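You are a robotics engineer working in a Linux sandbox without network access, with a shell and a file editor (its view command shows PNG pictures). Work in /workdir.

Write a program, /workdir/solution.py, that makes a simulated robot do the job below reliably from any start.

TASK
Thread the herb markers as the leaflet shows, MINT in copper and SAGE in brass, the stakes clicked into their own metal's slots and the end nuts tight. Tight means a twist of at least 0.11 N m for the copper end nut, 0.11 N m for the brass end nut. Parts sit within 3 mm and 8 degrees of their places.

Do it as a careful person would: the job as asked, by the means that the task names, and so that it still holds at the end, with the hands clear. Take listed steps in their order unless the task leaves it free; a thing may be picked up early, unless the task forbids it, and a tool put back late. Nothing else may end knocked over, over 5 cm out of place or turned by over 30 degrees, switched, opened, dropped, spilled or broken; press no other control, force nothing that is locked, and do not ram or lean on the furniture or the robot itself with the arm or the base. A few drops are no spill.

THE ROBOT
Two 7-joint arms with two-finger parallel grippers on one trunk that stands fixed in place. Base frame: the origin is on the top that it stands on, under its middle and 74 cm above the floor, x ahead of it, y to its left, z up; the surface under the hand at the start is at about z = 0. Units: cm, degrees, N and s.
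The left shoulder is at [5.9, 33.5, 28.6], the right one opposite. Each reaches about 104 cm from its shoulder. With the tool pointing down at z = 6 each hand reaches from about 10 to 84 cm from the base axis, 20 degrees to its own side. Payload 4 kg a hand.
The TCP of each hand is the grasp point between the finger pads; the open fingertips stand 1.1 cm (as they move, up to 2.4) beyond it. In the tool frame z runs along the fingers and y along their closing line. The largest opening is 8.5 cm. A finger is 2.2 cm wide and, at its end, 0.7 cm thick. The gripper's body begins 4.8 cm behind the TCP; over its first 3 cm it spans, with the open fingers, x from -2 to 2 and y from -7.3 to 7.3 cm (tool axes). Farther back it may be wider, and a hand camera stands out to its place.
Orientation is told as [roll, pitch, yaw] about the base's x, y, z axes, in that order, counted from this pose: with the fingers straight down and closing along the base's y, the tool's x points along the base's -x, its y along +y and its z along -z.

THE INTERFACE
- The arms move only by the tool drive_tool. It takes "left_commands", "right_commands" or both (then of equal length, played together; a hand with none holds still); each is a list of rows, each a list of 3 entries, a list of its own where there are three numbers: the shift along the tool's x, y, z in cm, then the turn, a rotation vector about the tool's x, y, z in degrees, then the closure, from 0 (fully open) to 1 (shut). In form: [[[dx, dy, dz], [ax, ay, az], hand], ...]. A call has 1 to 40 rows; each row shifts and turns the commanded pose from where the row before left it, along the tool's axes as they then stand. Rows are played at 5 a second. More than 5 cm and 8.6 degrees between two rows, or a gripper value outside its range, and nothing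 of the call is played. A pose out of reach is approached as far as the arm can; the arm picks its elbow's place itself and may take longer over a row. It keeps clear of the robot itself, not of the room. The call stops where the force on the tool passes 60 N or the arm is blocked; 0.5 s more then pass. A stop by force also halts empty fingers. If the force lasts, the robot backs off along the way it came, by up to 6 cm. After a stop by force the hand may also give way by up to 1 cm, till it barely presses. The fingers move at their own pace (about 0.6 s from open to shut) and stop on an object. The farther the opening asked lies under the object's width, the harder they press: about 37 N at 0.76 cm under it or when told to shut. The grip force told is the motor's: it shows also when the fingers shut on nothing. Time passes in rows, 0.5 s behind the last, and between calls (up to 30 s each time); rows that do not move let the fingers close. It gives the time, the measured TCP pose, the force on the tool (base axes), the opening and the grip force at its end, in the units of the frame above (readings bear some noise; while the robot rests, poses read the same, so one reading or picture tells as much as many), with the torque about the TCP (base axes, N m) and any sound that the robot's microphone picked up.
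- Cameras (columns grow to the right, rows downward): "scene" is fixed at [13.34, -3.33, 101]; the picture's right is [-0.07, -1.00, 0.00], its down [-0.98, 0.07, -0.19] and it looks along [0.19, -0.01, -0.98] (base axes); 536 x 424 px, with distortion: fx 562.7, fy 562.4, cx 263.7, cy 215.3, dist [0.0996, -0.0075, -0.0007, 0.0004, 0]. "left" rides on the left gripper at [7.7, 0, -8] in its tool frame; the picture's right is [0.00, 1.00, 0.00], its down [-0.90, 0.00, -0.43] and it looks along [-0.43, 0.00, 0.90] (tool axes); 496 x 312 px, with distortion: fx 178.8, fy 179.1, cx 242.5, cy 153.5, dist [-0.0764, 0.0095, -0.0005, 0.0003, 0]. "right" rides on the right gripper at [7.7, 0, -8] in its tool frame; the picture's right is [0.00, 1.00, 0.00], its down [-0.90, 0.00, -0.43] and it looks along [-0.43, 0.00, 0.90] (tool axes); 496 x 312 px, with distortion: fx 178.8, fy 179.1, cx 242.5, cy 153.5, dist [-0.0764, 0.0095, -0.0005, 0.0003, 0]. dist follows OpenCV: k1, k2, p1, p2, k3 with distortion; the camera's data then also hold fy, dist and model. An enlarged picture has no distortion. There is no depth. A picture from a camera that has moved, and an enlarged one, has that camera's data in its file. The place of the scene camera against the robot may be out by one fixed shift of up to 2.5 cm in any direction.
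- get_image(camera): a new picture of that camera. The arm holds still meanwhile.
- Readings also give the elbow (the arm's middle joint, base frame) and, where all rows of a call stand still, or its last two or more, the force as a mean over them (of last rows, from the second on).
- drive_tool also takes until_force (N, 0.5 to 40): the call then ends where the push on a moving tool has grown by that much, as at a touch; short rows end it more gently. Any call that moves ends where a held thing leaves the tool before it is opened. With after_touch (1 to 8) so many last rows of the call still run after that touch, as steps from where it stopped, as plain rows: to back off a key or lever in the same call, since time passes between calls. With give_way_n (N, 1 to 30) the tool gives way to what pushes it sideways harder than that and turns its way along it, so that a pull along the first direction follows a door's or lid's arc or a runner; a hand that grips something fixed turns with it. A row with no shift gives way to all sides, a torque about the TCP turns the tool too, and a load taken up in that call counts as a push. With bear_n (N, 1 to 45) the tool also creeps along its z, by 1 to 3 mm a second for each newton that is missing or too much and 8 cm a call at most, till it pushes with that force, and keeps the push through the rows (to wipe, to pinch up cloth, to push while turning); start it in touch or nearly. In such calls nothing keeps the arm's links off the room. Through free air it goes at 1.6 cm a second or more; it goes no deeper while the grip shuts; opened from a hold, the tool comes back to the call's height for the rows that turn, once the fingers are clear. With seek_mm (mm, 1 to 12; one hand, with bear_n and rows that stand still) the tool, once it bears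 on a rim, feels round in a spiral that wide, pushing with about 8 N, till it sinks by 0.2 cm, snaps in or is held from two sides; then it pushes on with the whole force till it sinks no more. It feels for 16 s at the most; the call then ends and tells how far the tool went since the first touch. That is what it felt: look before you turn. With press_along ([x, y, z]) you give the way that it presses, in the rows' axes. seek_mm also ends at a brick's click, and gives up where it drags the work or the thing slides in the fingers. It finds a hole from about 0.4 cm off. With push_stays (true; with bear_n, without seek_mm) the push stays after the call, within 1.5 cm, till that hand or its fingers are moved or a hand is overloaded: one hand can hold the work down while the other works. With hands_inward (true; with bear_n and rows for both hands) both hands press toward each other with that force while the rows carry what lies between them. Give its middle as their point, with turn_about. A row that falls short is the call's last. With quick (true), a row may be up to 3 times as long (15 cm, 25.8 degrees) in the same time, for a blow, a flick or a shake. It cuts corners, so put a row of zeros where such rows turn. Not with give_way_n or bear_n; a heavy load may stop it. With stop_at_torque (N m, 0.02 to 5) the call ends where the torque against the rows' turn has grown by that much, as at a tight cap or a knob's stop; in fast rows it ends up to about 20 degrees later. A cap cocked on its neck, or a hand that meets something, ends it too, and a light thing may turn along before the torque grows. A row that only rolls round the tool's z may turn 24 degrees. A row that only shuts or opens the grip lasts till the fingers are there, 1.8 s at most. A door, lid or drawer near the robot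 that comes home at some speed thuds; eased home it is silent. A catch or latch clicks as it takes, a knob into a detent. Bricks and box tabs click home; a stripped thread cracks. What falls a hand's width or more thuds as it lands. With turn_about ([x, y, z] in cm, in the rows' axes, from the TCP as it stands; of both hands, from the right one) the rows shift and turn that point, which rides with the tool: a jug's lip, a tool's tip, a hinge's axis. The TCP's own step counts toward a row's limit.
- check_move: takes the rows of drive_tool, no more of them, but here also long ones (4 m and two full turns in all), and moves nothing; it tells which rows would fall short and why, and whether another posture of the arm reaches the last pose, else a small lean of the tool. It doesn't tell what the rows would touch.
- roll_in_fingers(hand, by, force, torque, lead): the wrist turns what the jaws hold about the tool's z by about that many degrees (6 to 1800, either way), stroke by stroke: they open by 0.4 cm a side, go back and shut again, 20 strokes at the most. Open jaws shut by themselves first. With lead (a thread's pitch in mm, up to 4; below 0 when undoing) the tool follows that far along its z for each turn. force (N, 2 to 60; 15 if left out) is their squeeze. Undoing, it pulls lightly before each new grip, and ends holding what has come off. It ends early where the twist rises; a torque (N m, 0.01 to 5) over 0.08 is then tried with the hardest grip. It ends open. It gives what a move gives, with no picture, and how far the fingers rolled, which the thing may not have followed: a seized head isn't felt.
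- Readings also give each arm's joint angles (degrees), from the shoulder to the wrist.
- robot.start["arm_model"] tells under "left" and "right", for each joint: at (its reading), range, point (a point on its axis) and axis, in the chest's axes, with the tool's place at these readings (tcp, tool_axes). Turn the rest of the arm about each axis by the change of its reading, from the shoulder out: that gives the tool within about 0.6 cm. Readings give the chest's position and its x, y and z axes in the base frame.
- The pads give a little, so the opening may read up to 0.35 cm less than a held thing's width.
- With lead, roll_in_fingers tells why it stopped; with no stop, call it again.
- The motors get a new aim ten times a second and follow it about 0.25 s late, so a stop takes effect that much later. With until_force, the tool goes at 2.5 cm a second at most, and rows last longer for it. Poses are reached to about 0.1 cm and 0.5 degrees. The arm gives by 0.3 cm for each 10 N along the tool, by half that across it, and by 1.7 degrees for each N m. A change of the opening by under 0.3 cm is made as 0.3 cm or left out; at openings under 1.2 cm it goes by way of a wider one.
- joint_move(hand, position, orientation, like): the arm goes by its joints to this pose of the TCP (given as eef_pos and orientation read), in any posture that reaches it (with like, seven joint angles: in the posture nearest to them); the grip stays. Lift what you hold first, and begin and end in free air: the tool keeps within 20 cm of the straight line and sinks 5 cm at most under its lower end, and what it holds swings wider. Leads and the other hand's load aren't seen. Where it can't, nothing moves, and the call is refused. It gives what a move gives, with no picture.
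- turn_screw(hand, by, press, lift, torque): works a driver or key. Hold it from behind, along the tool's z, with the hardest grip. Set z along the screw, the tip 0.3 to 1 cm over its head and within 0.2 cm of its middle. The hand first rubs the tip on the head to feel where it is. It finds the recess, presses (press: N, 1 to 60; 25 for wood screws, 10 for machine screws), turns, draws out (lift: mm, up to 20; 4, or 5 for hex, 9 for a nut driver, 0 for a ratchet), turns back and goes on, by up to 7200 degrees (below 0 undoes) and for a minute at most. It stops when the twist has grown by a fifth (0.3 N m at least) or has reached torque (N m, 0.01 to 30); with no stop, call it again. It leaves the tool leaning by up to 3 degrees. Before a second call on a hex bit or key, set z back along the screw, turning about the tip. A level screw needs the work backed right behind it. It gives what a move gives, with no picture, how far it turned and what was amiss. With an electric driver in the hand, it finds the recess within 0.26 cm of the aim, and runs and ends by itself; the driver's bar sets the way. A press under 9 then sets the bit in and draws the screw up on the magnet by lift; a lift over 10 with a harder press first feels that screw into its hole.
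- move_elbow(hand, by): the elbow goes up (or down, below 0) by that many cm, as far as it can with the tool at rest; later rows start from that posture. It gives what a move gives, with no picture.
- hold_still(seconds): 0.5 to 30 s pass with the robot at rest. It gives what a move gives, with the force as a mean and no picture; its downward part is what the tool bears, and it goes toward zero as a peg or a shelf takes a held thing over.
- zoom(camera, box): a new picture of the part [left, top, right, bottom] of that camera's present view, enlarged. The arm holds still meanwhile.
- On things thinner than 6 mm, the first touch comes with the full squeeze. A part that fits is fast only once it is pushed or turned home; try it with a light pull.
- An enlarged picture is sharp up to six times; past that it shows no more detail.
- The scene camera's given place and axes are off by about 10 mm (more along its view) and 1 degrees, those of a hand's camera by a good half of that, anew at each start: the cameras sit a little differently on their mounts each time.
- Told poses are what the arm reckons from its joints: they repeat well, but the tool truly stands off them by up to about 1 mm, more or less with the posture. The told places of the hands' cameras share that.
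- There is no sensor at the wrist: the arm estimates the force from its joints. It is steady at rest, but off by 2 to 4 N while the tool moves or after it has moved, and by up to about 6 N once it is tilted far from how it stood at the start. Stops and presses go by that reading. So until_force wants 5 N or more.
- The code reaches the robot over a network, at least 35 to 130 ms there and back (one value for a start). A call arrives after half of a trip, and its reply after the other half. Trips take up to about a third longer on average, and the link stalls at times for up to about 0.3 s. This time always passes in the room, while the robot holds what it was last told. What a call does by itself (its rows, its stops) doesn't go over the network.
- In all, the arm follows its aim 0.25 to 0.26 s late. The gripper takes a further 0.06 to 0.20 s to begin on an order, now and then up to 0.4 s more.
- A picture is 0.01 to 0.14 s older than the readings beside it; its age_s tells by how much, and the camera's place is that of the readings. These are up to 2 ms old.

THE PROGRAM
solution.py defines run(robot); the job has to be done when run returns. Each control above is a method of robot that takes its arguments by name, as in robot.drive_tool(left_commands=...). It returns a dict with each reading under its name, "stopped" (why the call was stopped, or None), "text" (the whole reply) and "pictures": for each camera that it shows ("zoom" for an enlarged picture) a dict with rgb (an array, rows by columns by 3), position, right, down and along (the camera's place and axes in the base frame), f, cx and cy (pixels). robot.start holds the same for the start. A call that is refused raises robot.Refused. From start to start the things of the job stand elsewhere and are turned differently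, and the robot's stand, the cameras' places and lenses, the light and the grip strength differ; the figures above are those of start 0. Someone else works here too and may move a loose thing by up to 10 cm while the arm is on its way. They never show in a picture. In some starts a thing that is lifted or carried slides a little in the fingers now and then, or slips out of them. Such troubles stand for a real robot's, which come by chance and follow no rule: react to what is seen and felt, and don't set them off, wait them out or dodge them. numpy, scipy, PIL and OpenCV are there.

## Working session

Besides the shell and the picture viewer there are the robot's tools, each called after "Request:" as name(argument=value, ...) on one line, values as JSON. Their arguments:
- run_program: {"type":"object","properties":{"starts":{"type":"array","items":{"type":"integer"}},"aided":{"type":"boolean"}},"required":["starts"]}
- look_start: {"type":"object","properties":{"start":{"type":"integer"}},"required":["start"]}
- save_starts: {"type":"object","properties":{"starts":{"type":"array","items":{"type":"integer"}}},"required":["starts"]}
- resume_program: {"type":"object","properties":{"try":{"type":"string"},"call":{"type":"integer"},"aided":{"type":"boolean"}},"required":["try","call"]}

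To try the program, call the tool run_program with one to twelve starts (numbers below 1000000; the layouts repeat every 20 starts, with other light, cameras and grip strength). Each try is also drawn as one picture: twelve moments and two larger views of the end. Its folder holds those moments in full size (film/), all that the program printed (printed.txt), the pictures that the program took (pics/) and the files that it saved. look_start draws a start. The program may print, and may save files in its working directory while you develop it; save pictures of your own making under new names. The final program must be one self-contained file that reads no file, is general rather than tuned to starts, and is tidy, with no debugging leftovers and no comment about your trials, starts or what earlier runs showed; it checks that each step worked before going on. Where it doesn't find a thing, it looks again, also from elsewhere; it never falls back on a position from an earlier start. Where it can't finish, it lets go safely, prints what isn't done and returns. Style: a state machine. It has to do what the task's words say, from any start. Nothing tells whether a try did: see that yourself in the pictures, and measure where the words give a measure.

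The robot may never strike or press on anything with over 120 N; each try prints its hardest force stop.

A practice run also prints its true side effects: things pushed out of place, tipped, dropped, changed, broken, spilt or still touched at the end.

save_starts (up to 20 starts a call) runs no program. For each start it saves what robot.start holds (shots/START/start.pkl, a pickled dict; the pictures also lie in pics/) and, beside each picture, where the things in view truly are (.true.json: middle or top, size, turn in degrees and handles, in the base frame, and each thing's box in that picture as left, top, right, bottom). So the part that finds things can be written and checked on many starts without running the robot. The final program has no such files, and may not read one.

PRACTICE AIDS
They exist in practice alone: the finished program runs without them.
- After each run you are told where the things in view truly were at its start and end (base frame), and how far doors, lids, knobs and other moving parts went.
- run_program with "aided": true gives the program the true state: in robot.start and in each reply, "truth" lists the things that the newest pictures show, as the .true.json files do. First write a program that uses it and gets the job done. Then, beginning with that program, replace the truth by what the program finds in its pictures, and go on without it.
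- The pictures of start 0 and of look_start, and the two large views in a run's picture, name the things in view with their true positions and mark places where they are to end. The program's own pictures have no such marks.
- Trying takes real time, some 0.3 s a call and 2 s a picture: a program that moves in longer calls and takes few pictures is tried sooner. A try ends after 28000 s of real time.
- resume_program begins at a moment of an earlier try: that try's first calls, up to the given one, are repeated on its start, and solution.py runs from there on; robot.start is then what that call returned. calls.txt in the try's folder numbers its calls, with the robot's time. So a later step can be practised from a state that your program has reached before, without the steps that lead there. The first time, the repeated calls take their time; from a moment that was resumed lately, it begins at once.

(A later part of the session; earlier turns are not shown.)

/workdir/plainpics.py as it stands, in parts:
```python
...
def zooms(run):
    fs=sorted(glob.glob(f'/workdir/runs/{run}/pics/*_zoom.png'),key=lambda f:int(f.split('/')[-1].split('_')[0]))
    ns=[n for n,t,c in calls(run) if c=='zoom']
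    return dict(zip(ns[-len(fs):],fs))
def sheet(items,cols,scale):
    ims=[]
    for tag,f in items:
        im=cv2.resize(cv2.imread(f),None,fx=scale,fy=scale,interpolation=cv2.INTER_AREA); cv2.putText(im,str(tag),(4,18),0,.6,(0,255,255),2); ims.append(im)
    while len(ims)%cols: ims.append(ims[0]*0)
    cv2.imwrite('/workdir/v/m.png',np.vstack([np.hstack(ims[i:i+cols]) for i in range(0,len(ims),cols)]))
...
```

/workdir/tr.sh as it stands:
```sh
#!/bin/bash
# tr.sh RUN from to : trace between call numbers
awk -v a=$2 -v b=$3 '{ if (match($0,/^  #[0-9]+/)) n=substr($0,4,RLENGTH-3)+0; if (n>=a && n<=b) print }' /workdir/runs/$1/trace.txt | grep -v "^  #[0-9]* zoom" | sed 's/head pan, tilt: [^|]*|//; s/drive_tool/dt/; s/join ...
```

View /workdir/v/m.png

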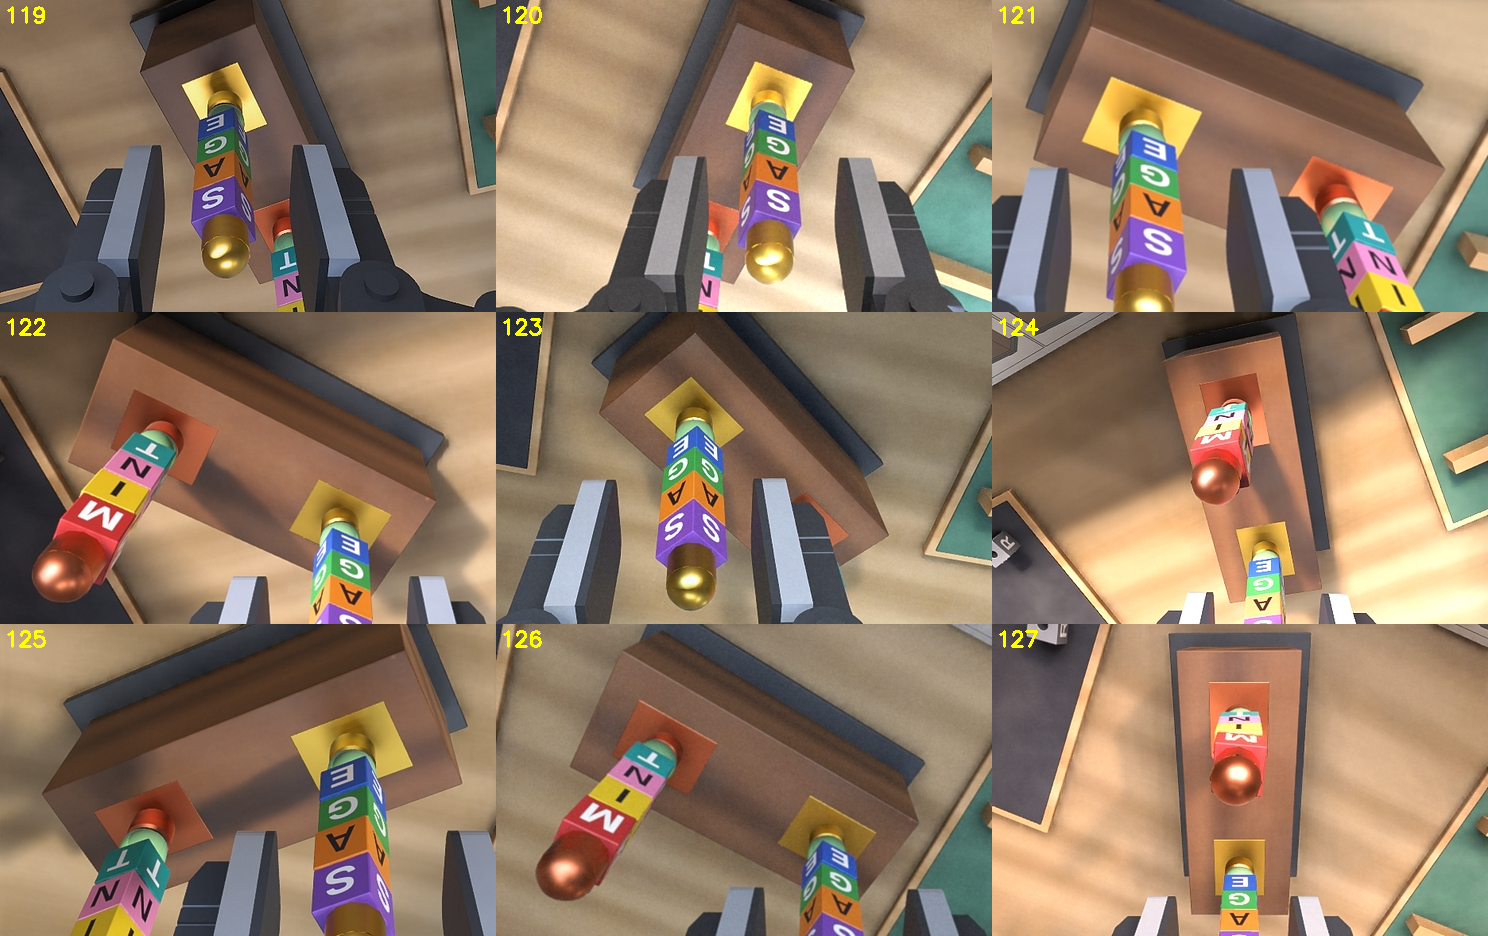

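```bash
cd /workdir && ./tr.sh 039_start124 160 345 200 | grep -vE "^  #[0-9]+ t=[0-9]+ (dt|jm)" | cut -c1-190 | head -120
```

```text
    track_jig: moved 0.10354026803678715 share 0.82 [ 29.81 -10.78   7.4 ] z[-0.  0.  1.] head -15.7
    in_fingers: agree 0.73 held [0.06 0.05 2.11] z[-0. -0. -1.] change [-0.01  0.    0.  ] 0.0 
    foot go [-0.03  0.   11.61] off aim [-0.03  0.02  0.01] 0.15
    foot go [-0.01 -0.02 10.86] off aim [-0.03  0.   -0.03] 0.38
    foot feel [ 0.02 -0.    9.16] off aim [-0.    0.01 -0.03] 0.31
    foot feel [0.07 0.03 3.3 ] off aim [0.05 0.03 0.03] 0.31
== CHECK after #168 t=420 : glass bead on the copper stake
    track_jig: moved 0.05009256327916776 share 0.84 [ 29.82 -10.76   7.4 ] z[-0.  0.  1.] head -15.5
    on_axis: share 0.60 letter None off [-0.    0.01  0.11 -0.03 -0.06 -0.  ] 
== NEXT_STEP after #171 t=421 : glass bead on the brass stake
== FIND_PART after #171 t=421 : glass bead on the brass stake
    recognise: [ 38.37 -35.58   1.7 ] floors [0.8] -> None 
  cpu 4.2
== SEARCH after #175 t=428 : glass bead on the brass stake
    take_in: stakes {} spots (40,29 S ) (37,7 T ) (37,41 N ) (36,18 co) (35,41 S ) (32,16 O ) (32,11 O ) (31,-7 O ) (27,16 M ) (27,11 O ) (23,-5 R ) (21,10 E ) (20,27 G ) (17,19 S ) (17,11 A
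== FIND_PART after #177 t=439 : glass bead on the brass stake
    recognise: [32.42 15.76  1.7 ] floors [0.8] -> O bead [32.39 15.98  1.59] z[0. 0. 1.] head 3.2 level True 
== FIND_PART after #182 t=448 : glass bead on the brass stake
    recognise: [32.42 10.56  1.7 ] floors [0.8] -> R bead [32.42 10.74  1.64] z[0. 0. 1.] head 10.7 level True 
== FIND_PART after #186 t=452 : glass bead on the brass stake
    recognise: [ 39.36 -44.77   0.9 ] floors [0.0] -> None 
  cpu 4.3
== FIND_PART after #191 t=462 : glass bead on the brass stake
    recognise: [26.93 10.71  1.7 ] floors [0.8] -> N bead [26.93 10.76  1.63] z[0. 0. 1.] head -8.0 level True 
== FIND_PART after #196 t=474 : glass bead on the brass stake
    recognise: [20.09 27.35  1.7 ] floors [0.8] -> G bead [20.09 27.33  1.67] z[0. 0. 1.] head 63.2 level True 
== FIND_PART after #200 t=484 : glass bead on the brass stake
    recognise: [31.26 -6.92  0.9 ] floors [0.0] -> None 
== FIND_PART after #205 t=495 : glass bead on the brass stake
    recognise: [ 38.37 -35.58   1.7 ] floors [0.8] -> None 
  cpu 5.0
== FIND_PART after #210 t=506 : glass bead on the brass stake
    recognise: [ 39.06 -10.1    0.9 ] floors [0.0] -> copper end nut [38.5  -9.14  1.04] z[0.29 0.96 0.  ] head -16.6 level True 
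  cpu 3.8
== FIND_PART after #215 t=524 : glass bead on the brass stake
== SEARCH after #215 t=524 : glass bead on the brass stake
    take_in: stakes {} spots (40,29 S ) (37,7 T ) (37,41 N ) (36,18 co) (35,41 S ) (32,16 O !) (32,11 R !) (31,-7 O ) (27,16 M ) (27,11 N !) (23,-5 R ) (21,10 E ) (20,27 G !) (17,19 S ) (17,
== FIND_PART after #218 t=532 : glass bead on the brass stake
    recognise: [ 41.45 -45.97   0.9 ] floors [0.0] -> None 
  cpu 5.0
== FIND_PART after #223 t=540 : glass bead on the brass stake
    recognise: [23.09 -4.65  0.9 ] floors [0.0] -> None 
  cpu 4.4
== FIND_PART after #228 t=554 : glass bead on the brass stake
== SEARCH after #228 t=554 : glass bead on the brass stake
    take_in: stakes {} spots (40,29 S ) (37,7 T ) (37,41 N ) (36,18 co) (35,41 S ) (32,16 O !) (32,11 R !) (31,-7 O ) (27,16 M ) (27,11 N !) (23,-5 R ) (21,10 E ) (20,27 G !) (17,19 S ) (17,
== FIND_PART after #232 t=569 : glass bead on the brass stake
    recognise: [ 30.29 -22.94   1.7 ] floors [0.8] -> None 
  cpu 4.5
== FIND_PART after #236 t=577 : glass bead on the brass stake
    recognise: [ 30.29 -22.94   1.7 ] floors [0.8] -> None 
  cpu 4.5
== FIND_PART after #240 t=589 : glass bead on the brass stake
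    recognise: [ 20.73 -12.21   0.9 ] floors [0.0] -> None 
  cpu 3.8
== FIND_PART after #244 t=597 : glass bead on the brass stake
    recognise: [37.02 40.77  0.9 ] floors [0.0] -> None 
  cpu 3.2
== FIND_PART after #250 t=618 : glass bead on the brass stake
== SEARCH after #250 t=618 : glass bead on the brass stake
    track_jig: moved 0.10634293111469369 share 0.91 [ 29.87 -10.85   7.4 ] z[-0.  0.  1.] head -15.6
    take_in: stakes {} spots (40,29 S ) (37,7 T ) (37,41 N ) (36,18 co) (35,41 S ) (32,16 O !) (32,11 R !) (31,-7 O ) (27,16 M ) (27,11 N !) (23,-5 R ) (21,10 E ) (20,27 G !) (17,19 S ) (17,
== FIND_PART after #253 t=637 : glass bead on the brass stake
    recognise: [ 30.06 -47.47   0.9 ] floors [0.0] -> None 
== FIND_PART after #257 t=650 : glass bead on the brass stake
    recognise: [ 30.29 -22.94   1.7 ] floors [0.8] -> None 
== FIND_PART after #261 t=656 : glass bead on the brass stake
== SEARCH after #261 t=656 : glass bead on the brass stake
    take_in: stakes {} spots (40,29 S ) (37,7 T ) (37,41 N ) (36,18 co) (35,41 S ) (32,16 O !) (32,11 R !) (31,-7 O ) (27,16 M ) (27,11 N !) (23,-5 R ) (21,10 E ) (20,27 G !) (17,19 S ) (17,
== FIND_PART after #264 t=662 : glass bead on the brass stake
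    recognise: [ 37.79 -44.57   0.9 ] floors [0.0] -> None 
== FIND_PART after #268 t=667 : glass bead on the brass stake
    recognise: [ 37.79 -44.57   0.9 ] floors [0.0] -> None 
== FIND_PART after #272 t=680 : glass bead on the brass stake
    recognise: [25.89 15.29  1.7 ] floors [0.8] -> M bead [26.9  16.44  1.66] z[0. 0. 1.] head 69.9 level True 
== FIND_PART after #277 t=691 : glass bead on the brass stake
    recognise: [ 38.37 -35.58   1.7 ] floors [0.8] -> None 
== FIND_PART after #282 t=703 : glass bead on the brass stake
    recognise: [ 30.06 -47.47   0.9 ] floors [0.0] -> None 
== FIND_PART after #286 t=709 : glass bead on the brass stake
    recognise: [31.26 -6.92  0.9 ] floors [0.0] -> None 
== FIND_PART after #290 t=722 : glass bead on the brass stake
    recognise: [ 39.06 -10.1    0.9 ] floors [0.0] -> copper end nut [ 38.1  -11.06   0.71] z[-0. -0.  1.] head 0.0 level True 
  cpu 3.4
== FIND_PART after #294 t=733 : glass bead on the brass stake
    recognise: [ 40.4  -44.91   0.9 ] floors [0.0] -> None 
  cpu 6.6
== FIND_PART after #299 t=748 : glass bead on the brass stake
    recognise: [ 41.45 -45.97   0.9 ] floors [0.0] -> None 
  cpu 4.5
== FIND_PART after #304 t=764 : glass bead on the brass stake
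    recognise: [34.75 40.77  0.9 ] floors [0.0] -> None 
== FIND_PART after #309 t=778 : glass bead on the brass stake
    recognise: [23.09 -4.65  0.9 ] floors [0.0] -> None 
  cpu 4.1
== FIND_PART after #313 t=786 : glass bead on the brass stake
== SEARCH after #313 t=786 : glass bead on the brass stake
    track_jig: moved 0.12739924904571087 share 0.87 [ 29.83 -10.76   7.4 ] z[-0.  0.  1.] head -15.7
    take_in: stakes {} spots (40,29 S ) (37,7 T ) (37,41 N ) (36,18 co) (35,41 S ) (32,16 O !) (32,11 R !) (31,-7 O ) (27,11 N !) (23,-5 R ) (21,10 E ) (20,27 G !) (17,19 S ) (17,11 A ) (43,
== FIND_PART after #317 t=804 : glass bead on the brass stake
    recognise: [ 30.41 -22.06   1.7 ] floors [0.0, 0.8] -> None 
  cpu 5.1
== FIND_PART after #321 t=811 : glass bead on the brass stake
    recognise: [ 30.41 -22.06   1.7 ] floors [0.0, 0.8] -> None 
  cpu 5.3
== FIND_PART after #325 t=823 : glass bead on the brass stake
    recognise: [17.78 18.22  1.7 ] floors [0.0, 0.8] -> S bead [17.15 19.26  1.42] z[-0.52 -0.01  0.86] head 40.5 level False 
  cpu 4.0
== FIND_PART after #330 t=838 : glass bead on the brass stake
    recognise: [ 30.41 -22.06   1.7 ] floors [0.0, 0.8] -> None 
  cpu 4.8
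== FIND_PART after #335 t=849 : glass bead on the brass stake
    recognise: [ 37.79 -44.57   0.9 ] floors [0.0] -> None 
  cpu 4.0
== FIND_PART after #339 t=864 : glass bead on the brass stake
    recognise: [ 20.73 -12.21   0.9 ] floors [0.0] -> None 
  cpu 3.7
== FIND_PART after #343 t=877 : glass bead on the brass stake
== SEARCH after #343 t=877 : glass bead on the brass stake
```

```bash
cd /workdir && cat dev/j_parts.py; sed -n 1,200p dev/i_survey.py | grep -n "def spots_in" 
```

```text
# ---------------------------------------------------------------- telling the small parts apart

def oval(half_x, half_y, first, last):
    angles = np.radians(np.linspace(first, last, 15))
    return [*zip(half_x * np.cos(angles), half_y * np.sin(angles))]


STROKES = {
    "M": [[(-.45, -.45), (-.42, .45), (0, -.45), (.42, .45), (.45, -.45)]],
    "I": [[(0, -.45), (0, .45)]],
    "N": [[(-.35, -.45), (-.34, .45), (.34, -.45), (.35, .45)]],
    "T": [[(-.37, .44), (.37, .44)], [(0, .44), (0, -.45)]],
    "S": [[(.31, .3), (.2, .43), (0, .46), (-.21, .41), (-.3, .25), (-.21, .1), (.25, -.04), (.35, -.22), (.26, -.4),
           (0, -.46), (-.24, -.41), (-.35, -.28)]],
    "A": [[(-.41, -.45), (0, .47), (.41, -.45)], [(-.27, -.17), (.27, -.17)]],
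    "G": [oval(.41, .45, 40, 320) + [(.42, -.28), (.42, -.05), (.1, -.05)]],
    "E": [[(.33, .44), (-.32, .44), (-.32, -.44), (.36, -.44)], [(-.32, 0), (.3, 0)]],
    "O": [oval(.42, .45, 0, 360)],
    "R": [[(-.38, -.45), (-.38, .44), (.1, .44), (.28, .37), (.33, .2), (.27, .04), (.1, -.04), (-.38, -.04)],
          [(.08, -.04), (.36, -.45)]],
    "hole": [oval(.2, .2, 0, 360), [(-.1, 0), (.1, 0)]],
}
DARK_MARKS = ("I", "N", "A", "O", "hole")
FACE_STEPS = np.linspace(-0.77, 0.77, 18)
FACES = [(X, Z), (Y, Z), (-X, Z), (-Y, Z), (Z, X), (-Z, X)]
FACE_POINTS = np.array([0.9 * out + grid(-FACE_STEPS, FACE_STEPS) @ [up, np.cross(up, out)] for out, up in FACES])
UPENDINGS = [swing(Z, out).round() for out, _ in FACES]
SHADINGS = unit(np.vstack([np.ones(len(FACE_STEPS) ** 2), grid(FACE_STEPS, FACE_STEPS).T]))


def unshaded(values):
    """Values at a face's sample points, less their mean and their even slope."""
    return values - SHADINGS.T @ (SHADINGS @ values)


def pattern(mark, blur):
    """The brightness that a mark gives a face at its sample points."""
    lines = [np.int32(np.round(100 + np.array(line) * (100, -100))) for line in STROKES[mark]]
    canvas = np.float32(cv2.polylines(np.zeros((201, 201), np.uint8), lines, False, 255, 19))
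    ink = sample(cv2.GaussianBlur(canvas, (0, 0), 100 * blur), 100 + 100 * grid(FACE_STEPS, FACE_STEPS)[:, ::-1])
    return unit(unshaded(ink)) * (-1 if mark in DARK_MARKS else 1)


PATTERNS = {mark: pattern(mark, 0.06) for mark in STROKES}
OUTSIDE_HOLE = np.interp(np.linalg.norm(grid(FACE_STEPS, FACE_STEPS), axis=1), (0.3, 0.45), (0.4, 1))


def faces_seen(frame, views):
    """Each view with a face of the cube that it shows, and that face's share of all that is shown."""
    rows = []
    for view, (k, (out, _)) in itertools.product(views, enumerate(FACES)):
        facing = unit(carry(inverse(frame), view.place) - 0.9 * out) @ out
        if facing > 0.17 and view.shows(carry(frame, FACE_POINTS[k, ::5])).mean() > 0.8:
            rows.append((view, k, np.sqrt(facing)))
    return [(view, k, weight / sum(row[2] for row in rows)) for view, k, weight in rows]


def face_misses(frames, faces, letter):
    """For each pose of a lettered cube, what its marks leave unexplained in the colours of its faces."""
    rows = []
    for view, k, weight in faces:
        colours = unshaded(view.colours(FACE_POINTS[k] @ frames[:, :3, :3].transpose(0, 2, 1) + frames[:, None, :3, 3]))
        colours /= np.sqrt((colours ** 2).sum(axis=(1, 2), keepdims=True) + 500)
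        mark = PATTERNS[letter if k < 4 else "hole"]
        ink = unit(np.maximum(mark @ colours, 0) + 1e-6)
        heed = np.sqrt(weight / 2) * (1 if k < 4 else OUTSIDE_HOLE[:, None])
        rows.append((heed * (colours - mark[:, None] * ink[:, None])).reshape(len(frames), -1))
    return np.hstack(rows) if rows else np.ones((len(frames), 1))


def align_cube(frame, views, letter, moves, rounds):
    """Moves a cube by the given small moves till its marks lie on the pictures'; gives its pose and match."""
    faces = faces_seen(frame, views)
    probes = np.vstack([np.zeros(len(moves)), np.eye(len(moves)), -np.eye(len(moves))])

    def moved(amounts):
        steps, frames = amounts @ moves, np.tile(frame, (len(amounts), 1, 1))
        frames[:, :3, :3] = Rotation.from_rotvec(steps[:, 3:], degrees=True).as_matrix() @ frame[:3, :3]
        frames[:, :3, 3] += steps[:, :3]
        return frames

    for _ in range(rounds):
        misses = face_misses(moved(probes), faces, letter)
        slopes = np.subtract(*np.split(misses[1:], 2)) / 2
        step = np.linalg.solve(slopes @ slopes.T + 2e-4 * np.eye(len(moves)), -slopes @ misses[0])
        frames = moved(np.outer((0, 0.5, 1, 2, 4), step))
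        matches = 1 - (face_misses(frames, faces, letter) ** 2).sum(axis=1)
        frame = frames[matches.argmax()]
        if matches.max() - matches[0] < 3e-4:
            break
    return frame, float(matches.max())


def letter_match(letter, frame, view):
    """How well the sides of an upright cube show a letter."""
    sides = [face for face in faces_seen(frame, [shrunk(view, frame[:3, 3], 3.0, 0.04)]) if face[1] < 4]
    return 1 - (face_misses(frame[None], sides, letter) ** 2).sum() / max(sum(face[2] for face in sides), 1e-6)


def read_cube(views, seeds, tint, moves):
    """The kind, pose and match of the cube that fits best in marks and colour, from poses of its bare outline."""
    found = []
    for seed in seeds:
        seen = tint_at(views, seed[:3, 3])
        for kind in sorted(CUBES.values(), key=lambda kind: kind.unlike(seen))[:3]:
            handicap = 0.025 * kind.unlike(seen) + 0.25 * min(np.linalg.norm(seen - tint), 0.5)
            found += [(handicap, kind, seed @ pose(upending), 0) for upending in UPENDINGS]
    for keep, rounds in ((len(found), 2), (8, 4), (3, 10)):
        found = [(handicap, kind, *align_cube(frame, views, kind.letter, moves, rounds))
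                 for handicap, kind, frame, _ in found[:keep]]
        found.sort(key=lambda row: row[0] - row[3] - 0.01 * row[2][2, 2])
    return found[0][1:]


def tint_of(rgb):
    """A colour as a point whose angle is its hue and whose distance from nought is its strength."""
    red, green, blue = np.log(np.asarray(rgb) + 6)
    return np.array([red - (green + blue) / 2, 0.866 * (green - blue)])


def tint_at(views, point):
    discs = [shrunk(view, point, 0.7, 0.07).rgb for view in views]
    band = np.abs(np.hypot(*(np.indices(discs[0].shape[:2]) - len(discs[0]) // 2)) - 7.5) < 2
    return tint_of(np.median(np.vstack([disc[band] for disc in discs]), axis=0))


class Kind:
    """A sort of small part. Its frame lies in its middle, with z up its hole.

    Its tint may vary by the spread, along and across its hue; glass takes on colour from what lies under it.
    """

    SIZES = {CUBE: (0.9, 0.9, 0.2), GLASS: (0.6, 0.92, 0.3), NUT: (0.9, 0.84, 0.6)}

    def __init__(self, name, shape, hue, strength, letter=None):
        self.name, self.shape, self.hue, self.strength, self.letter = name, shape, hue, strength, letter
        self.half, self.radius, self.hold = self.SIZES[shape]
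        self.reversible = shape is GLASS or letter in ("I", "N", "O")
        self.spread = (0.16, 0.14) if shape is GLASS else (0.08 + 0.22 * strength, 0.07 + 0.05 * strength)

    def unlike(self, tint):
        return float(np.linalg.norm((turn(Z, -self.hue)[:2, :2] @ tint - (self.strength, 0)) / self.spread))

    def depth(self, up):
        """How far the part reaches below its middle, with the way up given in its own axes."""
        up = np.abs(up)
        if self.letter:
            return self.half * up.sum(axis=-1)
        return self.half * up[..., 2] + self.radius * np.hypot(up[..., 0], up[..., 1])

    def righted(self, frame, up):
        """The frame, turned over if the part looks the same both ways and its z then comes nearer to up."""
        return frame @ pose(turn(X, 180)) if self.reversible and frame[:3, 2] @ up < 0 else frame


CUBES = {letter: Kind(f"{letter} bead", CUBE, hue, strength, letter) for letter, hue, strength in (
    ("M", 0, 0.73), ("A", 35, 0.93), ("I", 54, 1.0), ("G", 131, 0.53), ("T", 179, 0.84), ("E", 217, 0.75),
    ("S", 271, 0.54), ("N", 323, 0.34), ("O", 0, 0.0), ("R", 217, 0.1))}
GLASS_BEAD = Kind("glass bead", GLASS, 127, 0.26)
NUTS = {"copper": Kind("copper end nut", NUT, 25, 0.7), "brass": Kind("brass end nut", NUT, 50, 0.83)}
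KINDS = [*CUBES.values(), GLASS_BEAD, *NUTS.values()]


def tiltings(tilts, step):
    """Rotations that tip z by each of the angles in all directions, about a step apart."""
    return [turn(turn(Z, side) @ X, tilt) for tilt in tilts
            for side in np.linspace(0, 360, max(int(360 * np.sin(np.radians(tilt)) / step), 1), endpoint=False)]


LEVEL_CUBES = list(turn(Z, np.arange(0, 90, 4.5)))
TIPPED_CUBES = [tip @ spin for tip in tiltings((22, 33, 44), 11) for spin in turn(Z, np.arange(0, 90, 10.0))]
LYING_ROUNDS, TIPPED_ROUNDS = tiltings([90], 10), tiltings((25, 35, 45, 60), 10)
FREE_MOVES = np.diag([0.03, 0.03, 0.05, 2, 2, 2])
LEVEL_MOVES = FREE_MOVES[[0, 1, 2, 5]]
CUBE_MATCH, ROUND_MATCH, OUTLINE_MATCH = 0.78, 0.37, 0.42


def recognise(views, point, tint, floors):
    """The kind and pose of the part near a point and whether it lies level, or None if there is no such thing.

    Floors are the heights of what it may lie on; where there are several, it may lean from one on to another.
    """
    kinds = sorted(KINDS, key=lambda kind: kind.unlike(tint))[:3]
    small = [shrunk(view, point, 3.0, 0.04) for view in views]

    def seeds(shape, rotations, rise, level, most):
        return [seed for floor in (floors if level else floors[:1]) for seed in search_plane(
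            shape, views, point[:2] - 2.8, point[:2] + 2.8, floor + rise, rotations, 0.06, most, 0.2)]

    def cube(level):
        starts = (seeds(PLAIN_CUBE, LEVEL_CUBES, 0.85, True, 3)
                  if level else seeds(PLAIN_CUBE, TIPPED_CUBES, 1.2, False, 6))
        kind, frame, match = read_cube(small, starts, tint, LEVEL_MOVES if level else FREE_MOVES)
        return match - CUBE_MATCH - 0.03 * (not level), kind, frame, level

    def round_part(level):
        found, freedom = [], (0.3, 0.3, 0.15, 0.01, 0.01, 8) if level else (0.3, 0.3, 0.15, 8, 8, 8)
        for sorts in ([GLASS_BEAD], [*NUTS.values()]):
            shape, half, radius = sorts[0].shape, sorts[0].half, sorts[0].radius
            starts = (seeds(shape, [np.eye(3)], half, True, 2) + seeds(shape, LYING_ROUNDS, radius, True, 2)
                      if level else seeds(shape, TIPPED_ROUNDS, half + 0.35, False, 4))
            frame, match = best_fit(shape, starts, views, freedom, (0.1, 0.07, 0.05, 0.04), np.eye(3))
            found += [(match - 0.07 * kind.unlike(tint_at(views, frame[:3, 3])), kind, frame) for kind in sorts]
        match, kind, frame = max(found, key=lambda row: row[0])
        return match - ROUND_MATCH - 0.1 * (not level), kind, frame, level

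    for reader in [cube] + [round_part] * any(not kind.letter for kind in kinds):
        found = reader(True)
        if len(floors) > 1 or found[0] < 0.05:
            found = max(found, reader(False), key=lambda row: row[0])
        if found[0] > 0 and found[1].unlike(tint_at(views, found[2][:3, 3])) < 3.5:
            return found[1:]
    return None


def follow(kind, frame, view):
    """The part's pose, if the view shows it close to a pose and at the same height."""
    shifts, turns = np.arange(-0.5, 0.51, 0.05), np.arange(-6, 7, 3) if kind.letter else [0]
    steps = grid(shifts, shifts, [0], [0], [0], turns)
    found = search_steps(kind.shape, [frame], view, steps, pose(place=frame[:3, 3]))
    found, share = fit(kind.shape, found, [view], (0.1, 0.1, 0.02, 0.01, 0.01, 3), (0.08, 0.05, 0.04), np.eye(3))
    return found if share > 0.35 and kind.unlike(tint_at([view], found[:3, 3])) < 6 else None


def in_fingers(kind, frame, view, leeway):
    """The pose of a held part. Unless it seems to have shifted by over the leeway, it is taken not to have slid."""
    axes = view.tool[:3, :3]
    steady, steady_share = fit(kind.shape, frame, [view], (0.2, 0.04, 0.01, 0.01, 0.01, 0.01),
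                               (0.15, 0.1, 0.06, 0.04, 0.03), axes)
    steps = grid(np.arange(-0.96, 1, 0.04), [0], np.arange(-0.9, 1, 0.1), [0], np.arange(-30, 33, 5), [0])
    seed = search_steps(kind.shape, [frame], view, steps, pose(axes, frame[:3, 3]), 2.6, 0.03)
    sight = unit(seed[:3, 3] - view.place)
    slid, share = best_fit(kind.shape, [shifted(seed, far * sight) for far in (-0.6, -0.3, 0, 0.3, 0.6)], [view],
                           (0.2, 0.04, 0.2, 0.5, 3, 0.5), (0.06, 0.04, 0.03), axes)
    if max(share, steady_share) < 0.35:
        return None
    still = np.linalg.norm((steady - frame)[:3, 3]) < leeway
    alike = np.linalg.norm(np.cross((slid - steady)[:3, 3], sight)) < 0.08 and turn_between(slid, steady) < 8
    return steady if (still and alike) or steady_share > share - (0.2 if still else -0.02) else slid


# ---------------------------------------------------------------- the stakes

ON_RAILS = 2.8
STAKE_ENDS = np.outer((-BLADE, ROD_TIP), Z)
STAKE_LINE = np.linspace(STAKE_ENDS[0] + 0.4 * Z, STAKE_ENDS[1] - 0.4 * Z, 33)


def in_metal(view, metal, point):
    """The same view, showing only what is thin and has the colour of a metal."""
    red, green, blue = np.moveaxis(np.log(view.smooth + 6), -1, 0)
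    brush = np.ones((int(2.6 * view.scale(point)),) * 2, np.uint8)
    ruddy, golden = (cv2.morphologyEx(np.maximum(warmth, max(np.median(warmth), wood)), cv2.MORPH_TOPHAT, brush)
                     for warmth, wood in ((red - green, 0.13), (green - blue, 0.2)))
    own = ruddy - 0.4 * golden if metal == "copper" else golden - 0.7 * ruddy
    tinted = copy.copy(view)
    tinted.rgb = tinted.smooth = np.dstack([255 * np.clip((own - 0.04) / 0.12, 0, 1)] * 3)
    return tinted


def metal_share(frame, tinted):
    """How much of a lying stake's length has the metal's colour."""
    points = carry(frame, STAKE_LINE)[:, None] + np.outer((-0.2, 0, 0.2), unit(np.cross(frame[:3, 2], Z)))
    return float((tinted.colours(points)[..., 0] * tinted.shows(points)).max(axis=1).mean() / 255)


def lying(yaws, slopes):
    """Rotations of a lying stake, with its blade flat or on edge."""
    return [turn(Z, yaw) @ turn(Y, slope) @ np.column_stack([Y, Z, X]) @ turn(Z, spin)
            for yaw, slope, spin in itertools.product(yaws, slopes, (0, 75))]


def stake_in(view, metal, low, high, height):
    """The rough pose of a stake that lies in an overview, or None."""
    tinted = in_metal(view, metal, np.append((low + high) / 2, height))
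    seed = search_plane(STAKE, [view, tinted], low, high, height, lying(range(0, 360, 3), [0]), 0.17)[0]
    frame = fit(STAKE, seed, [view, tinted], (0.5, 0.5, 0.5, 0.01, 0.01, 3), (0.3, 0.2), np.eye(3))[0]
    return frame if metal_share(frame, tinted) > 0.5 else None


def rolled(frame, views):
    """A stake's pose with the blade rolled as the views show it, and the share of its outline that fits."""
    found = [fit(STAKE, frame @ pose(turn(Z, spin)), views, (0.1, 0.1, 0.1, 1, 1, 10), (0.1, 0.06, 0.04))
             for spin in range(-80, 81, 20)]
    return max(found, key=lambda pair: pair[1] - 0.02 * (turn_between(pair[0], frame) > 10))


def locate_stake(metal, guess, views):
    """The exact pose of a lying stake from close views, or None."""
    middle, tinted = guess[:2, 3], [in_metal(view, metal, guess[:3, 3]) for view in views]
    rotations = lying(heading(guess[:3, 2]) + grid((0, 180), np.arange(-6, 7, 2)).sum(axis=1), range(-14, 15, 7))
    seeds = [seed for height in (0.9, 1.8, ON_RAILS)
             for seed in search_plane(STAKE, views + tinted, middle - 12, middle + 12, height, rotations, 0.13, 2)]
    frame = best_fit(STAKE, seeds, views + tinted, (0.5, 1, 0.5, 6, 3, 15), (0.3, 0.2, 0.1, 0.06))[0]
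    frame, share = rolled(frame, views)
    return frame if share > 0.4 and max(metal_share(frame, view) for view in tinted) > 0.5 else None


def offered_stake(frame, giver_view, taker_view):
    """The pose of a stake that is held by its collar, as both hands' cameras see it, or None."""
    collar, axes, views = carry(frame, Z * COLLAR / 2), giver_view.tool[:3, :3], [giver_view, taker_view]
    shifts = np.arange(-0.8, 0.81, 0.1)
    steps = grid(shifts, [0], shifts, [0], np.arange(-20, 20.1, 0.5), [0])
    seed = search_steps(STAKE, [frame], taker_view, steps, pose(axes, collar), 8.0, 0.06)
    found = best_fit(STAKE, [frame, seed], views, (0.3, 0.3, 0.3, 4, 4, 4), (0.2, 0.1, 0.06, 0.04), about=collar)[0]
    found, share = rolled(found, views)
    return found if share > 0.35 else None


def hanging_stake(frame, view):
    """The pose of a stake that is held by its rod, or None. It may have slid, swung and rolled between the pads."""
    steps = grid([0], [0], np.arange(-0.6, 1.6, 0.1), [0], np.arange(-15, 15.1, 0.25), [0])
    pads = view.tool @ pose(place=0.5 * Z)
    freedom, pivot = (0.001, 0.02, 0.1, 0.5, 3, 4), (pads[:3, :3], pads[:3, 3])
    seeds = [frame, search_steps(STAKE, [frame], view, steps, pads, 4.5)]
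    swung = best_fit(STAKE, seeds, [view], freedom, (0.06, 0.04, 0.03, 0.02), *pivot)[0]
    seeds = [swung @ pose(turn(Z, spin)) for spin in range(-32, 33, 4)]
    found, share = best_fit(STAKE, seeds, [view], freedom, (0.04, 0.03, 0.02), *pivot)
    return found if share > 0.35 else None


def on_axis(kind, frame, view):
    """The pose of a part on its rod or a stake (no kind) in its slot, if it is seen at or just above a pose."""
    shape, turns = (kind.shape, np.arange(-45, 45, 3) if kind.letter else [0]) if kind else (STAKE, [0])
    shifts = (-0.05, 0, 0.05)
    seed = search_steps(shape, [frame], view, grid(shifts, shifts, np.arange(-0.1, 0.8, 0.1), [0], [0], turns), frame)
    found, share = best_fit(shape, [seed, frame], [view], (0.03, 0.03, 0.1, 0.5, 0.5, 3), (0.08, 0.05, 0.04))
    if kind and kind.letter:
        return found if share > OUTLINE_MATCH and letter_match(kind.letter, found, view) > 0.7 else None
    return found if share > OUTLINE_MATCH else None
76:def spots_in(view, low, high, height, cell=0.15):
```

```bash
cd /workdir && sed -n 60,125p dev/i_survey.py; ./tr.sh 039_start124 343 372 900 | grep -vE "^  #[0-9]+ t=[0-9]+ (dt|jm)" | head -20; ./tr.sh 039_start124 0 60 900 | grep take_in; ls runs/039_start124/pics | head -30; cat show.py
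```

```text
            free = above.seen & ~np.any([block.hides(view.place, above.plane) for block in known], axis=0)
            colour = chroma(above.rgb)
            odd = np.linalg.norm(colour - np.median(colour[free], axis=0), axis=-1) > 0.13
            votes = votes + free * np.where(odd, 1.0, -1.0)
        cloth = ndimage.binary_opening(ndimage.binary_closing(votes > 0, iterations=1), np.ones((7, 7)))
        cloth = ndimage.distance_transform_edt(ndimage.distance_transform_edt(~cloth) <= 4) > 4
        cloth[0, 0] = True
        self.outside = self.CELL * (ndimage.distance_transform_edt(~cloth) - ndimage.distance_transform_edt(cloth))

    def distance(self, points):
        cells = np.clip(np.round((self.corner - points[..., :2]) / self.CELL), 0, np.array(self.outside.shape) - 1)
        outside = self.outside[tuple(np.moveaxis(cells.astype(int), -1, 0))]
        heights = points[..., 2]
        return np.maximum((self.SLOPE * outside + heights - 1.5) / np.hypot(self.SLOPE, 1), heights - self.TOP)


def spots_in(view, low, high, height, cell=0.15):
    """Places, colours and contrasts of bead-sized patches that stand out from what lies round them."""
    above = from_above(view, low, high, height, cell)
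    light = np.log(cv2.GaussianBlur(above.rgb, (0, 0), 0.1 / cell) + 10)
    mean = light.mean(axis=2, keepdims=True)
    features = np.concatenate([2.0 * (light - mean), 0.8 * mean], axis=2)
    inner, reach = cv2.GaussianBlur(features, (0, 0), 0.25 / cell), int(2.1 / cell)
    wide = np.pad(inner, ((reach, reach), (reach, reach), (0, 0)), mode="edge")
    rows, columns = inner.shape[:2]
    offsets = np.round(reach * (1 + turn(Z, np.arange(0, 360, 7.5)) @ X)[:, :2]).astype(int)
    unlike = np.min([((inner - wide[v:v + rows, u:u + columns]) ** 2).sum(axis=2) for u, v in offsets], axis=0)
    contrast = cv2.GaussianBlur(np.sqrt(unlike), (0, 0), 0.5 / cell)
    contrast *= ndimage.binary_erosion(above.seen, iterations=int(1 / cell))
    peaks = (contrast == ndimage.maximum_filter(contrast, int(2.4 / cell))) & (contrast > 0.12)
    disc = grid(*[np.arange(-4, 5)] * 2)
    disc = disc[np.abs(np.hypot(*disc.T) - 3.5) < 1] * 0.15 / cell
    return [(above.plane[v, u], np.median(sample(above.rgb, (disc + (u, v))[None])[0], axis=0), contrast[v, u])
            for v, u in np.argwhere(peaks)]
    recognise: [ 20.73 -12.21   0.9 ] floors [0.0] -> None 
  cpu 3.7
== FIND_PART after #343 t=877 : glass bead on the brass stake
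== SEARCH after #343 t=877 : glass bead on the brass stake
    track_jig: moved 0.05545015734620271 share 0.92 [ 29.81 -10.72   7.4 ] z[-0.  0.  1.] head -15.8
    take_in: stakes {} spots (40,29 S ) (37,7 T ) (37,41 N ) (36,18 co) (35,41 S ) (32,16 O !) (32,11 R !) (31,-7 O ) (27,11 N !) (23,-5 R ) (21,10 E ) (20,27 G !) (17,11 A ) (43,-35 br) (38,-36 gl) (34,-41 co) (39,-10 O ) (34,-14 co) (32,-12 co) (41,-46 gl) (40,-45 co) (21,-12 R ) (25,-11 A ) (30,-47 gl) (38,-45 O ) (34,-41 A ) (36,-13 co) (30,-22 gl) (27,17 M ) (36,17 br) (17,19 S ) (17,-23 gl)
== FIND_PART after #347 t=893 : glass bead on the brass stake
    recognise: [ 16.68 -22.69   1.7 ] floors [0.0, 0.8] -> glass bead [ 16.15 -23.71   0.54] z[-0.  0.  1.] head -0.0 level True 
  cpu 5.5
== FIND_PART after #352 t=908 : glass bead on the brass stake
== PICK_PART after #352 t=908 : glass bead on the brass stake
    plan_grasp: right cost 6.0 tool z[-0.5   0.   -0.87] y[-0. -1.  0.] opening 3.4 held [0.7  0.   2.31] z[-0.5   0.   -0.87]
    follow: share 0.66 moved [ 0.08 -0.04  0.  ] -0.0 
    in_fingers: agree 0.57 held [0.73 0.04 2.31] z[-0.5   0.   -0.87] change [ 0.03  0.04 -0.  ] 0.0 
  cpu 4.7
== SET_DOWN after #361 t=926 : glass bead on the brass stake
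    in_fingers: agree 0.56 held [0.73 0.04 2.31] z[-0.5   0.   -0.87] change [-0. -0.  0.] 0.0 
== FIND_PART after #368 t=937 : glass bead on the brass stake
    take_in: stakes {} spots (40,29 S ) (37,7 T ) (37,41 N ) (36,18 co) (35,41 S ) (32,16 O ) (32,11 O ) (31,-7 O ) (27,16 M ) (27,11 O ) (23,-5 R ) (21,10 E ) (20,27 G ) (17,19 S ) (17,11 A )
    take_in: stakes {'copper': array([ 26.34, -25.17,   2.6 ]), 'brass': array([ 26.32, -30.69,   2.64])} spots (40,29 S ) (37,7 T ) (37,41 N ) (36,18 co) (35,41 S ) (32,16 O ) (32,11 O ) (31,-7 O ) (27,16 M ) (27,11 O ) (23,-5 R ) (21,10 E ) (20,27 G ) (17,19 S ) (17,11 A ) (43,-35 br) (38,-36 gl) (34,-41 co) (24,-34 gl) (22,-28 gl)
    take_in: stakes {'copper': array([ 26.34, -25.17,   2.6 ]), 'brass': array([ 26.32, -30.69,   2.64])} spots (40,29 S ) (37,7 T ) (37,41 N ) (36,18 co) (35,41 S ) (32,16 O ) (32,11 O ) (31,-7 O ) (27,16 M ) (27,11 O ) (23,-5 R ) (21,10 E ) (20,27 G ) (17,19 S ) (17,11 A ) (43,-35 br) (38,-36 gl) (34,-41 co) (24,-34 gl) (22,-28 gl) (37,17 I ) (31,-22 gl)
000_left.json
000_left.png
000_right.json
000_right.png
000_scene.json
000_scene.png
004_zoom.json
004_zoom.png
005_left.json
005_left.png
010_zoom.json
010_zoom.png
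011_right.json
011_right.png
015_zoom.json
015_zoom.png
016_left.json
016_left.png
019_zoom.json
019_zoom.png
022_zoom.json
022_zoom.png
024_zoom.json
024_zoom.png
027_zoom.json
027_zoom.png
030_zoom.json
030_zoom.png
033_zoom.json
033_zoom.png
# show.py RUNDIR cols scale n1 n2 ... : logged pictures with fitted outlines
from lib import *
import sys
d=readlog(os.path.basename(sys.argv[1])); ims=[]
for l in d['log']:
    if any(str(l['n'])==t or l['tag'].endswith('_'+t) for t in sys.argv[4:]):
        e=Eye(l['mount']); e.error=l['eye']; v=View(l['pic'],e,l['tool'],[s.moved(l['tool']) for s in hand_screens(l['gap'])])
        im=bgr(v.rgb)
        for name,F in l.get('drawn',[]): overlay(v,globals()[name],F,im=im)
        cv2.putText(im,l['tag'],(4,16),0,.6,(0,255,255),2); ims.append(im)
montage(ims,'v/m.png',int(sys.argv[2]),float(sys.argv[3]))
```

```bash
cd /workdir && ls runs/039_start124/pics | grep png | sed -n 1,70p | tr '\n' ' '; cat plainpics.py; python3 plainpics.py 039_start124 2 1.5 4 10 15 177 2>&1 | tail -2
```

```text
000_left.png 000_right.png 000_scene.png 004_zoom.png 005_left.png 010_zoom.png 011_right.png 015_zoom.png 016_left.png 019_zoom.png 022_zoom.png 024_zoom.png 027_zoom.png 030_zoom.png 033_zoom.png 037_zoom.png 040_zoom.png 043_zoom.png 045_zoom.png 048_zoom.png 050_zoom.png 053_zoom.png 055_zoom.png 059_zoom.png 072_zoom.png 073_zoom.png 081_zoom.png 083_zoom.png 084_zoom.png 086_zoom.png 101_zoom.png 102_zoom.png 106_zoom.png 108_zoom.png 112_zoom.png 123_zoom.png 124_zoom.png 131_zoom.png 135_zoom.png 136_zoom.png 138_zoom.png 151_zoom.png 152_zoom.png 155_zoom.png 157_zoom.png 161_zoom.png 165_zoom.png 168_zoom.png 174_zoom.png 177_zoom.png 180_zoom.png 184_zoom.png 189_zoom.png 190_zoom.png 199_zoom.png 200_zoom.png 202_zoom.png 204_zoom.png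 207_zoom.png 210_zoom.png 212_zoom.png 214_zoom.png 216_zoom.png 219_zoom.png 222_zoom.png 225_zoom.png 227_zoom.png 229_zoom.png 231_zoom.png 235_zoom.png # helper for plain runs: zoom pictures by call number
import sys,glob,re,json,cv2,numpy as np
def calls(run): return [(int(l.split()[0]),float(l.split()[1]),l.split()[3]) for l in open(f'/workdir/runs/{run}/calls.txt') if re.match(r'\d+ [\d.]+ s \w+',l)]
def zooms(run):
    fs=sorted(glob.glob(f'/workdir/runs/{run}/pics/*_zoom.png'),key=lambda f:int(f.split('/')[-1].split('_')[0]))
    ns=[n for n,t,c in calls(run) if c=='zoom']
    return dict(zip(ns[-len(fs):],fs))
def sheet(items,cols,scale):
    ims=[]
    for tag,f in items:
        im=cv2.resize(cv2.imread(f),None,fx=scale,fy=scale,interpolation=cv2.INTER_AREA); cv2.putText(im,str(tag),(4,18),0,.6,(0,255,255),2); ims.append(im)
    while len(ims)%cols: ims.append(ims[0]*0)
    cv2.imwrite('/workdir/v/m.png',np.vstack([np.hstack(ims[i:i+cols]) for i in range(0,len(ims),cols)]))
if __name__=='__main__':
    Z=zooms(sys.argv[1]); sheet([(n,Z[int(n)]) for n in sys.argv[4:]],int(sys.argv[2]),float(sys.argv[3]))
                                    ~^^^^^^^^
KeyError: 4
```

View /workdir/v/m.png

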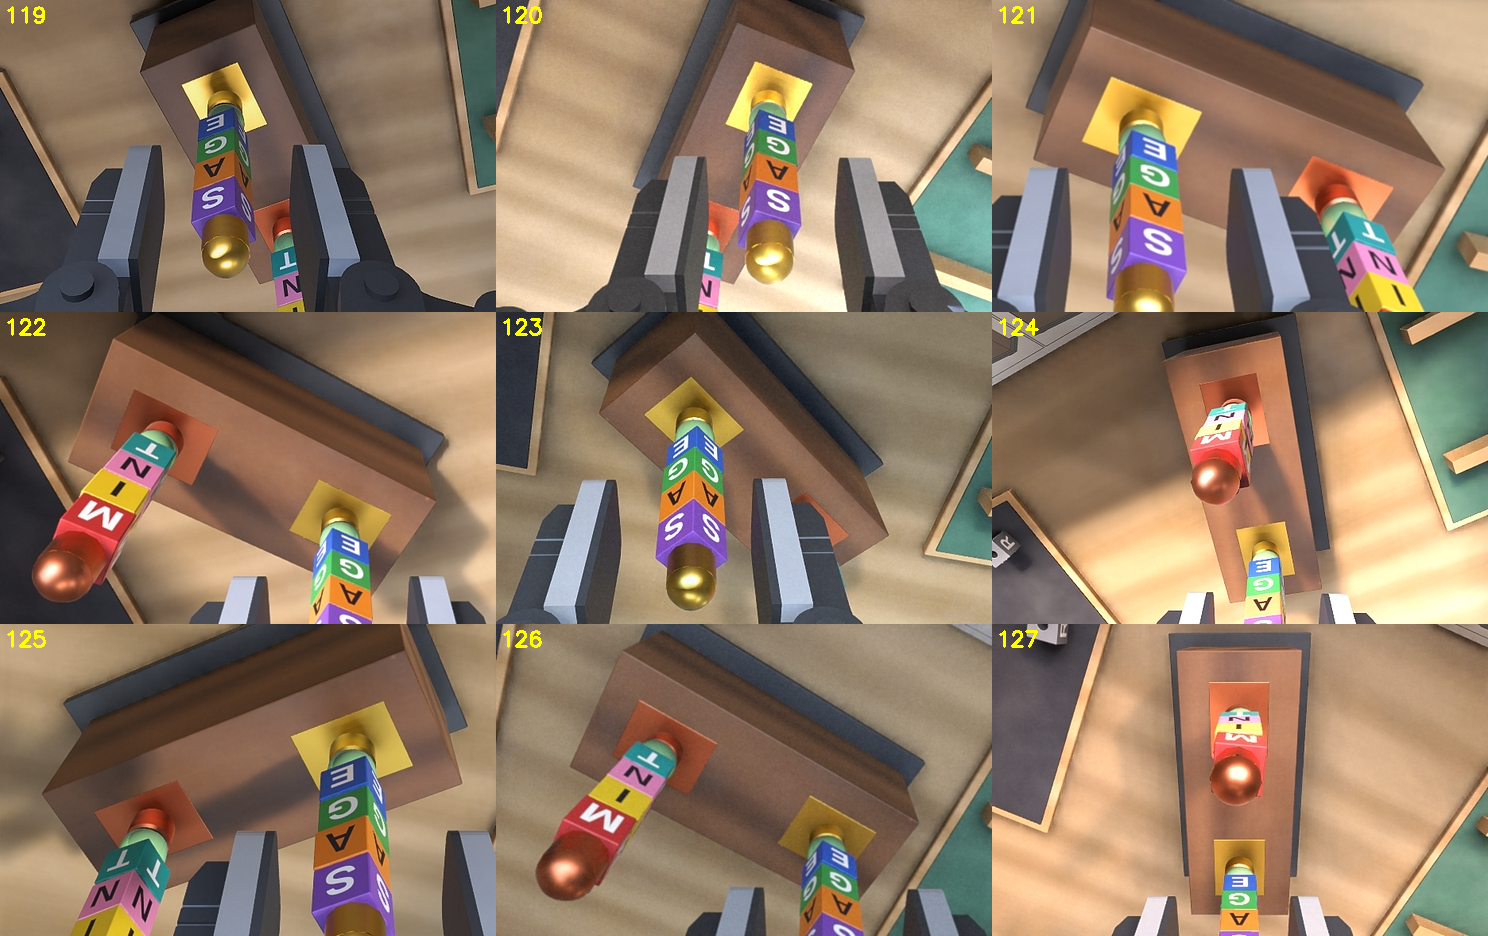

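```bash
cd /workdir && grep zoom runs/039_start124/calls.txt | head -4 | cut -c1-60; grep zoom runs/039_start124/calls.txt | awk '$1>174 && $1<180 || $1>215 && $1<219|| $1>343 && $1<353' | cut -c1-40; python3 - <<'E'
import plainpics as p
Z=p.zooms('039_start124'); ks=sorted(Z)
sel=[ks[1]]+[k for k in ks if k in (177,218,232,347,351)]
print(sel); p.sheet([(n,Z[n]) for n in sel],2,1.4)
E
```

```text
3 9.9 s zoom
7 25.7 s zoom
11 32.2 s zoom
14 58.5 s zoom
175 427.6 s zoom
177 439.0 s zoom
218 531.7 s zoom
347 893.2 s zoom
350 906.0 s zoom
352 907.9 s zoom
[7, 177, 218, 232, 347]
```

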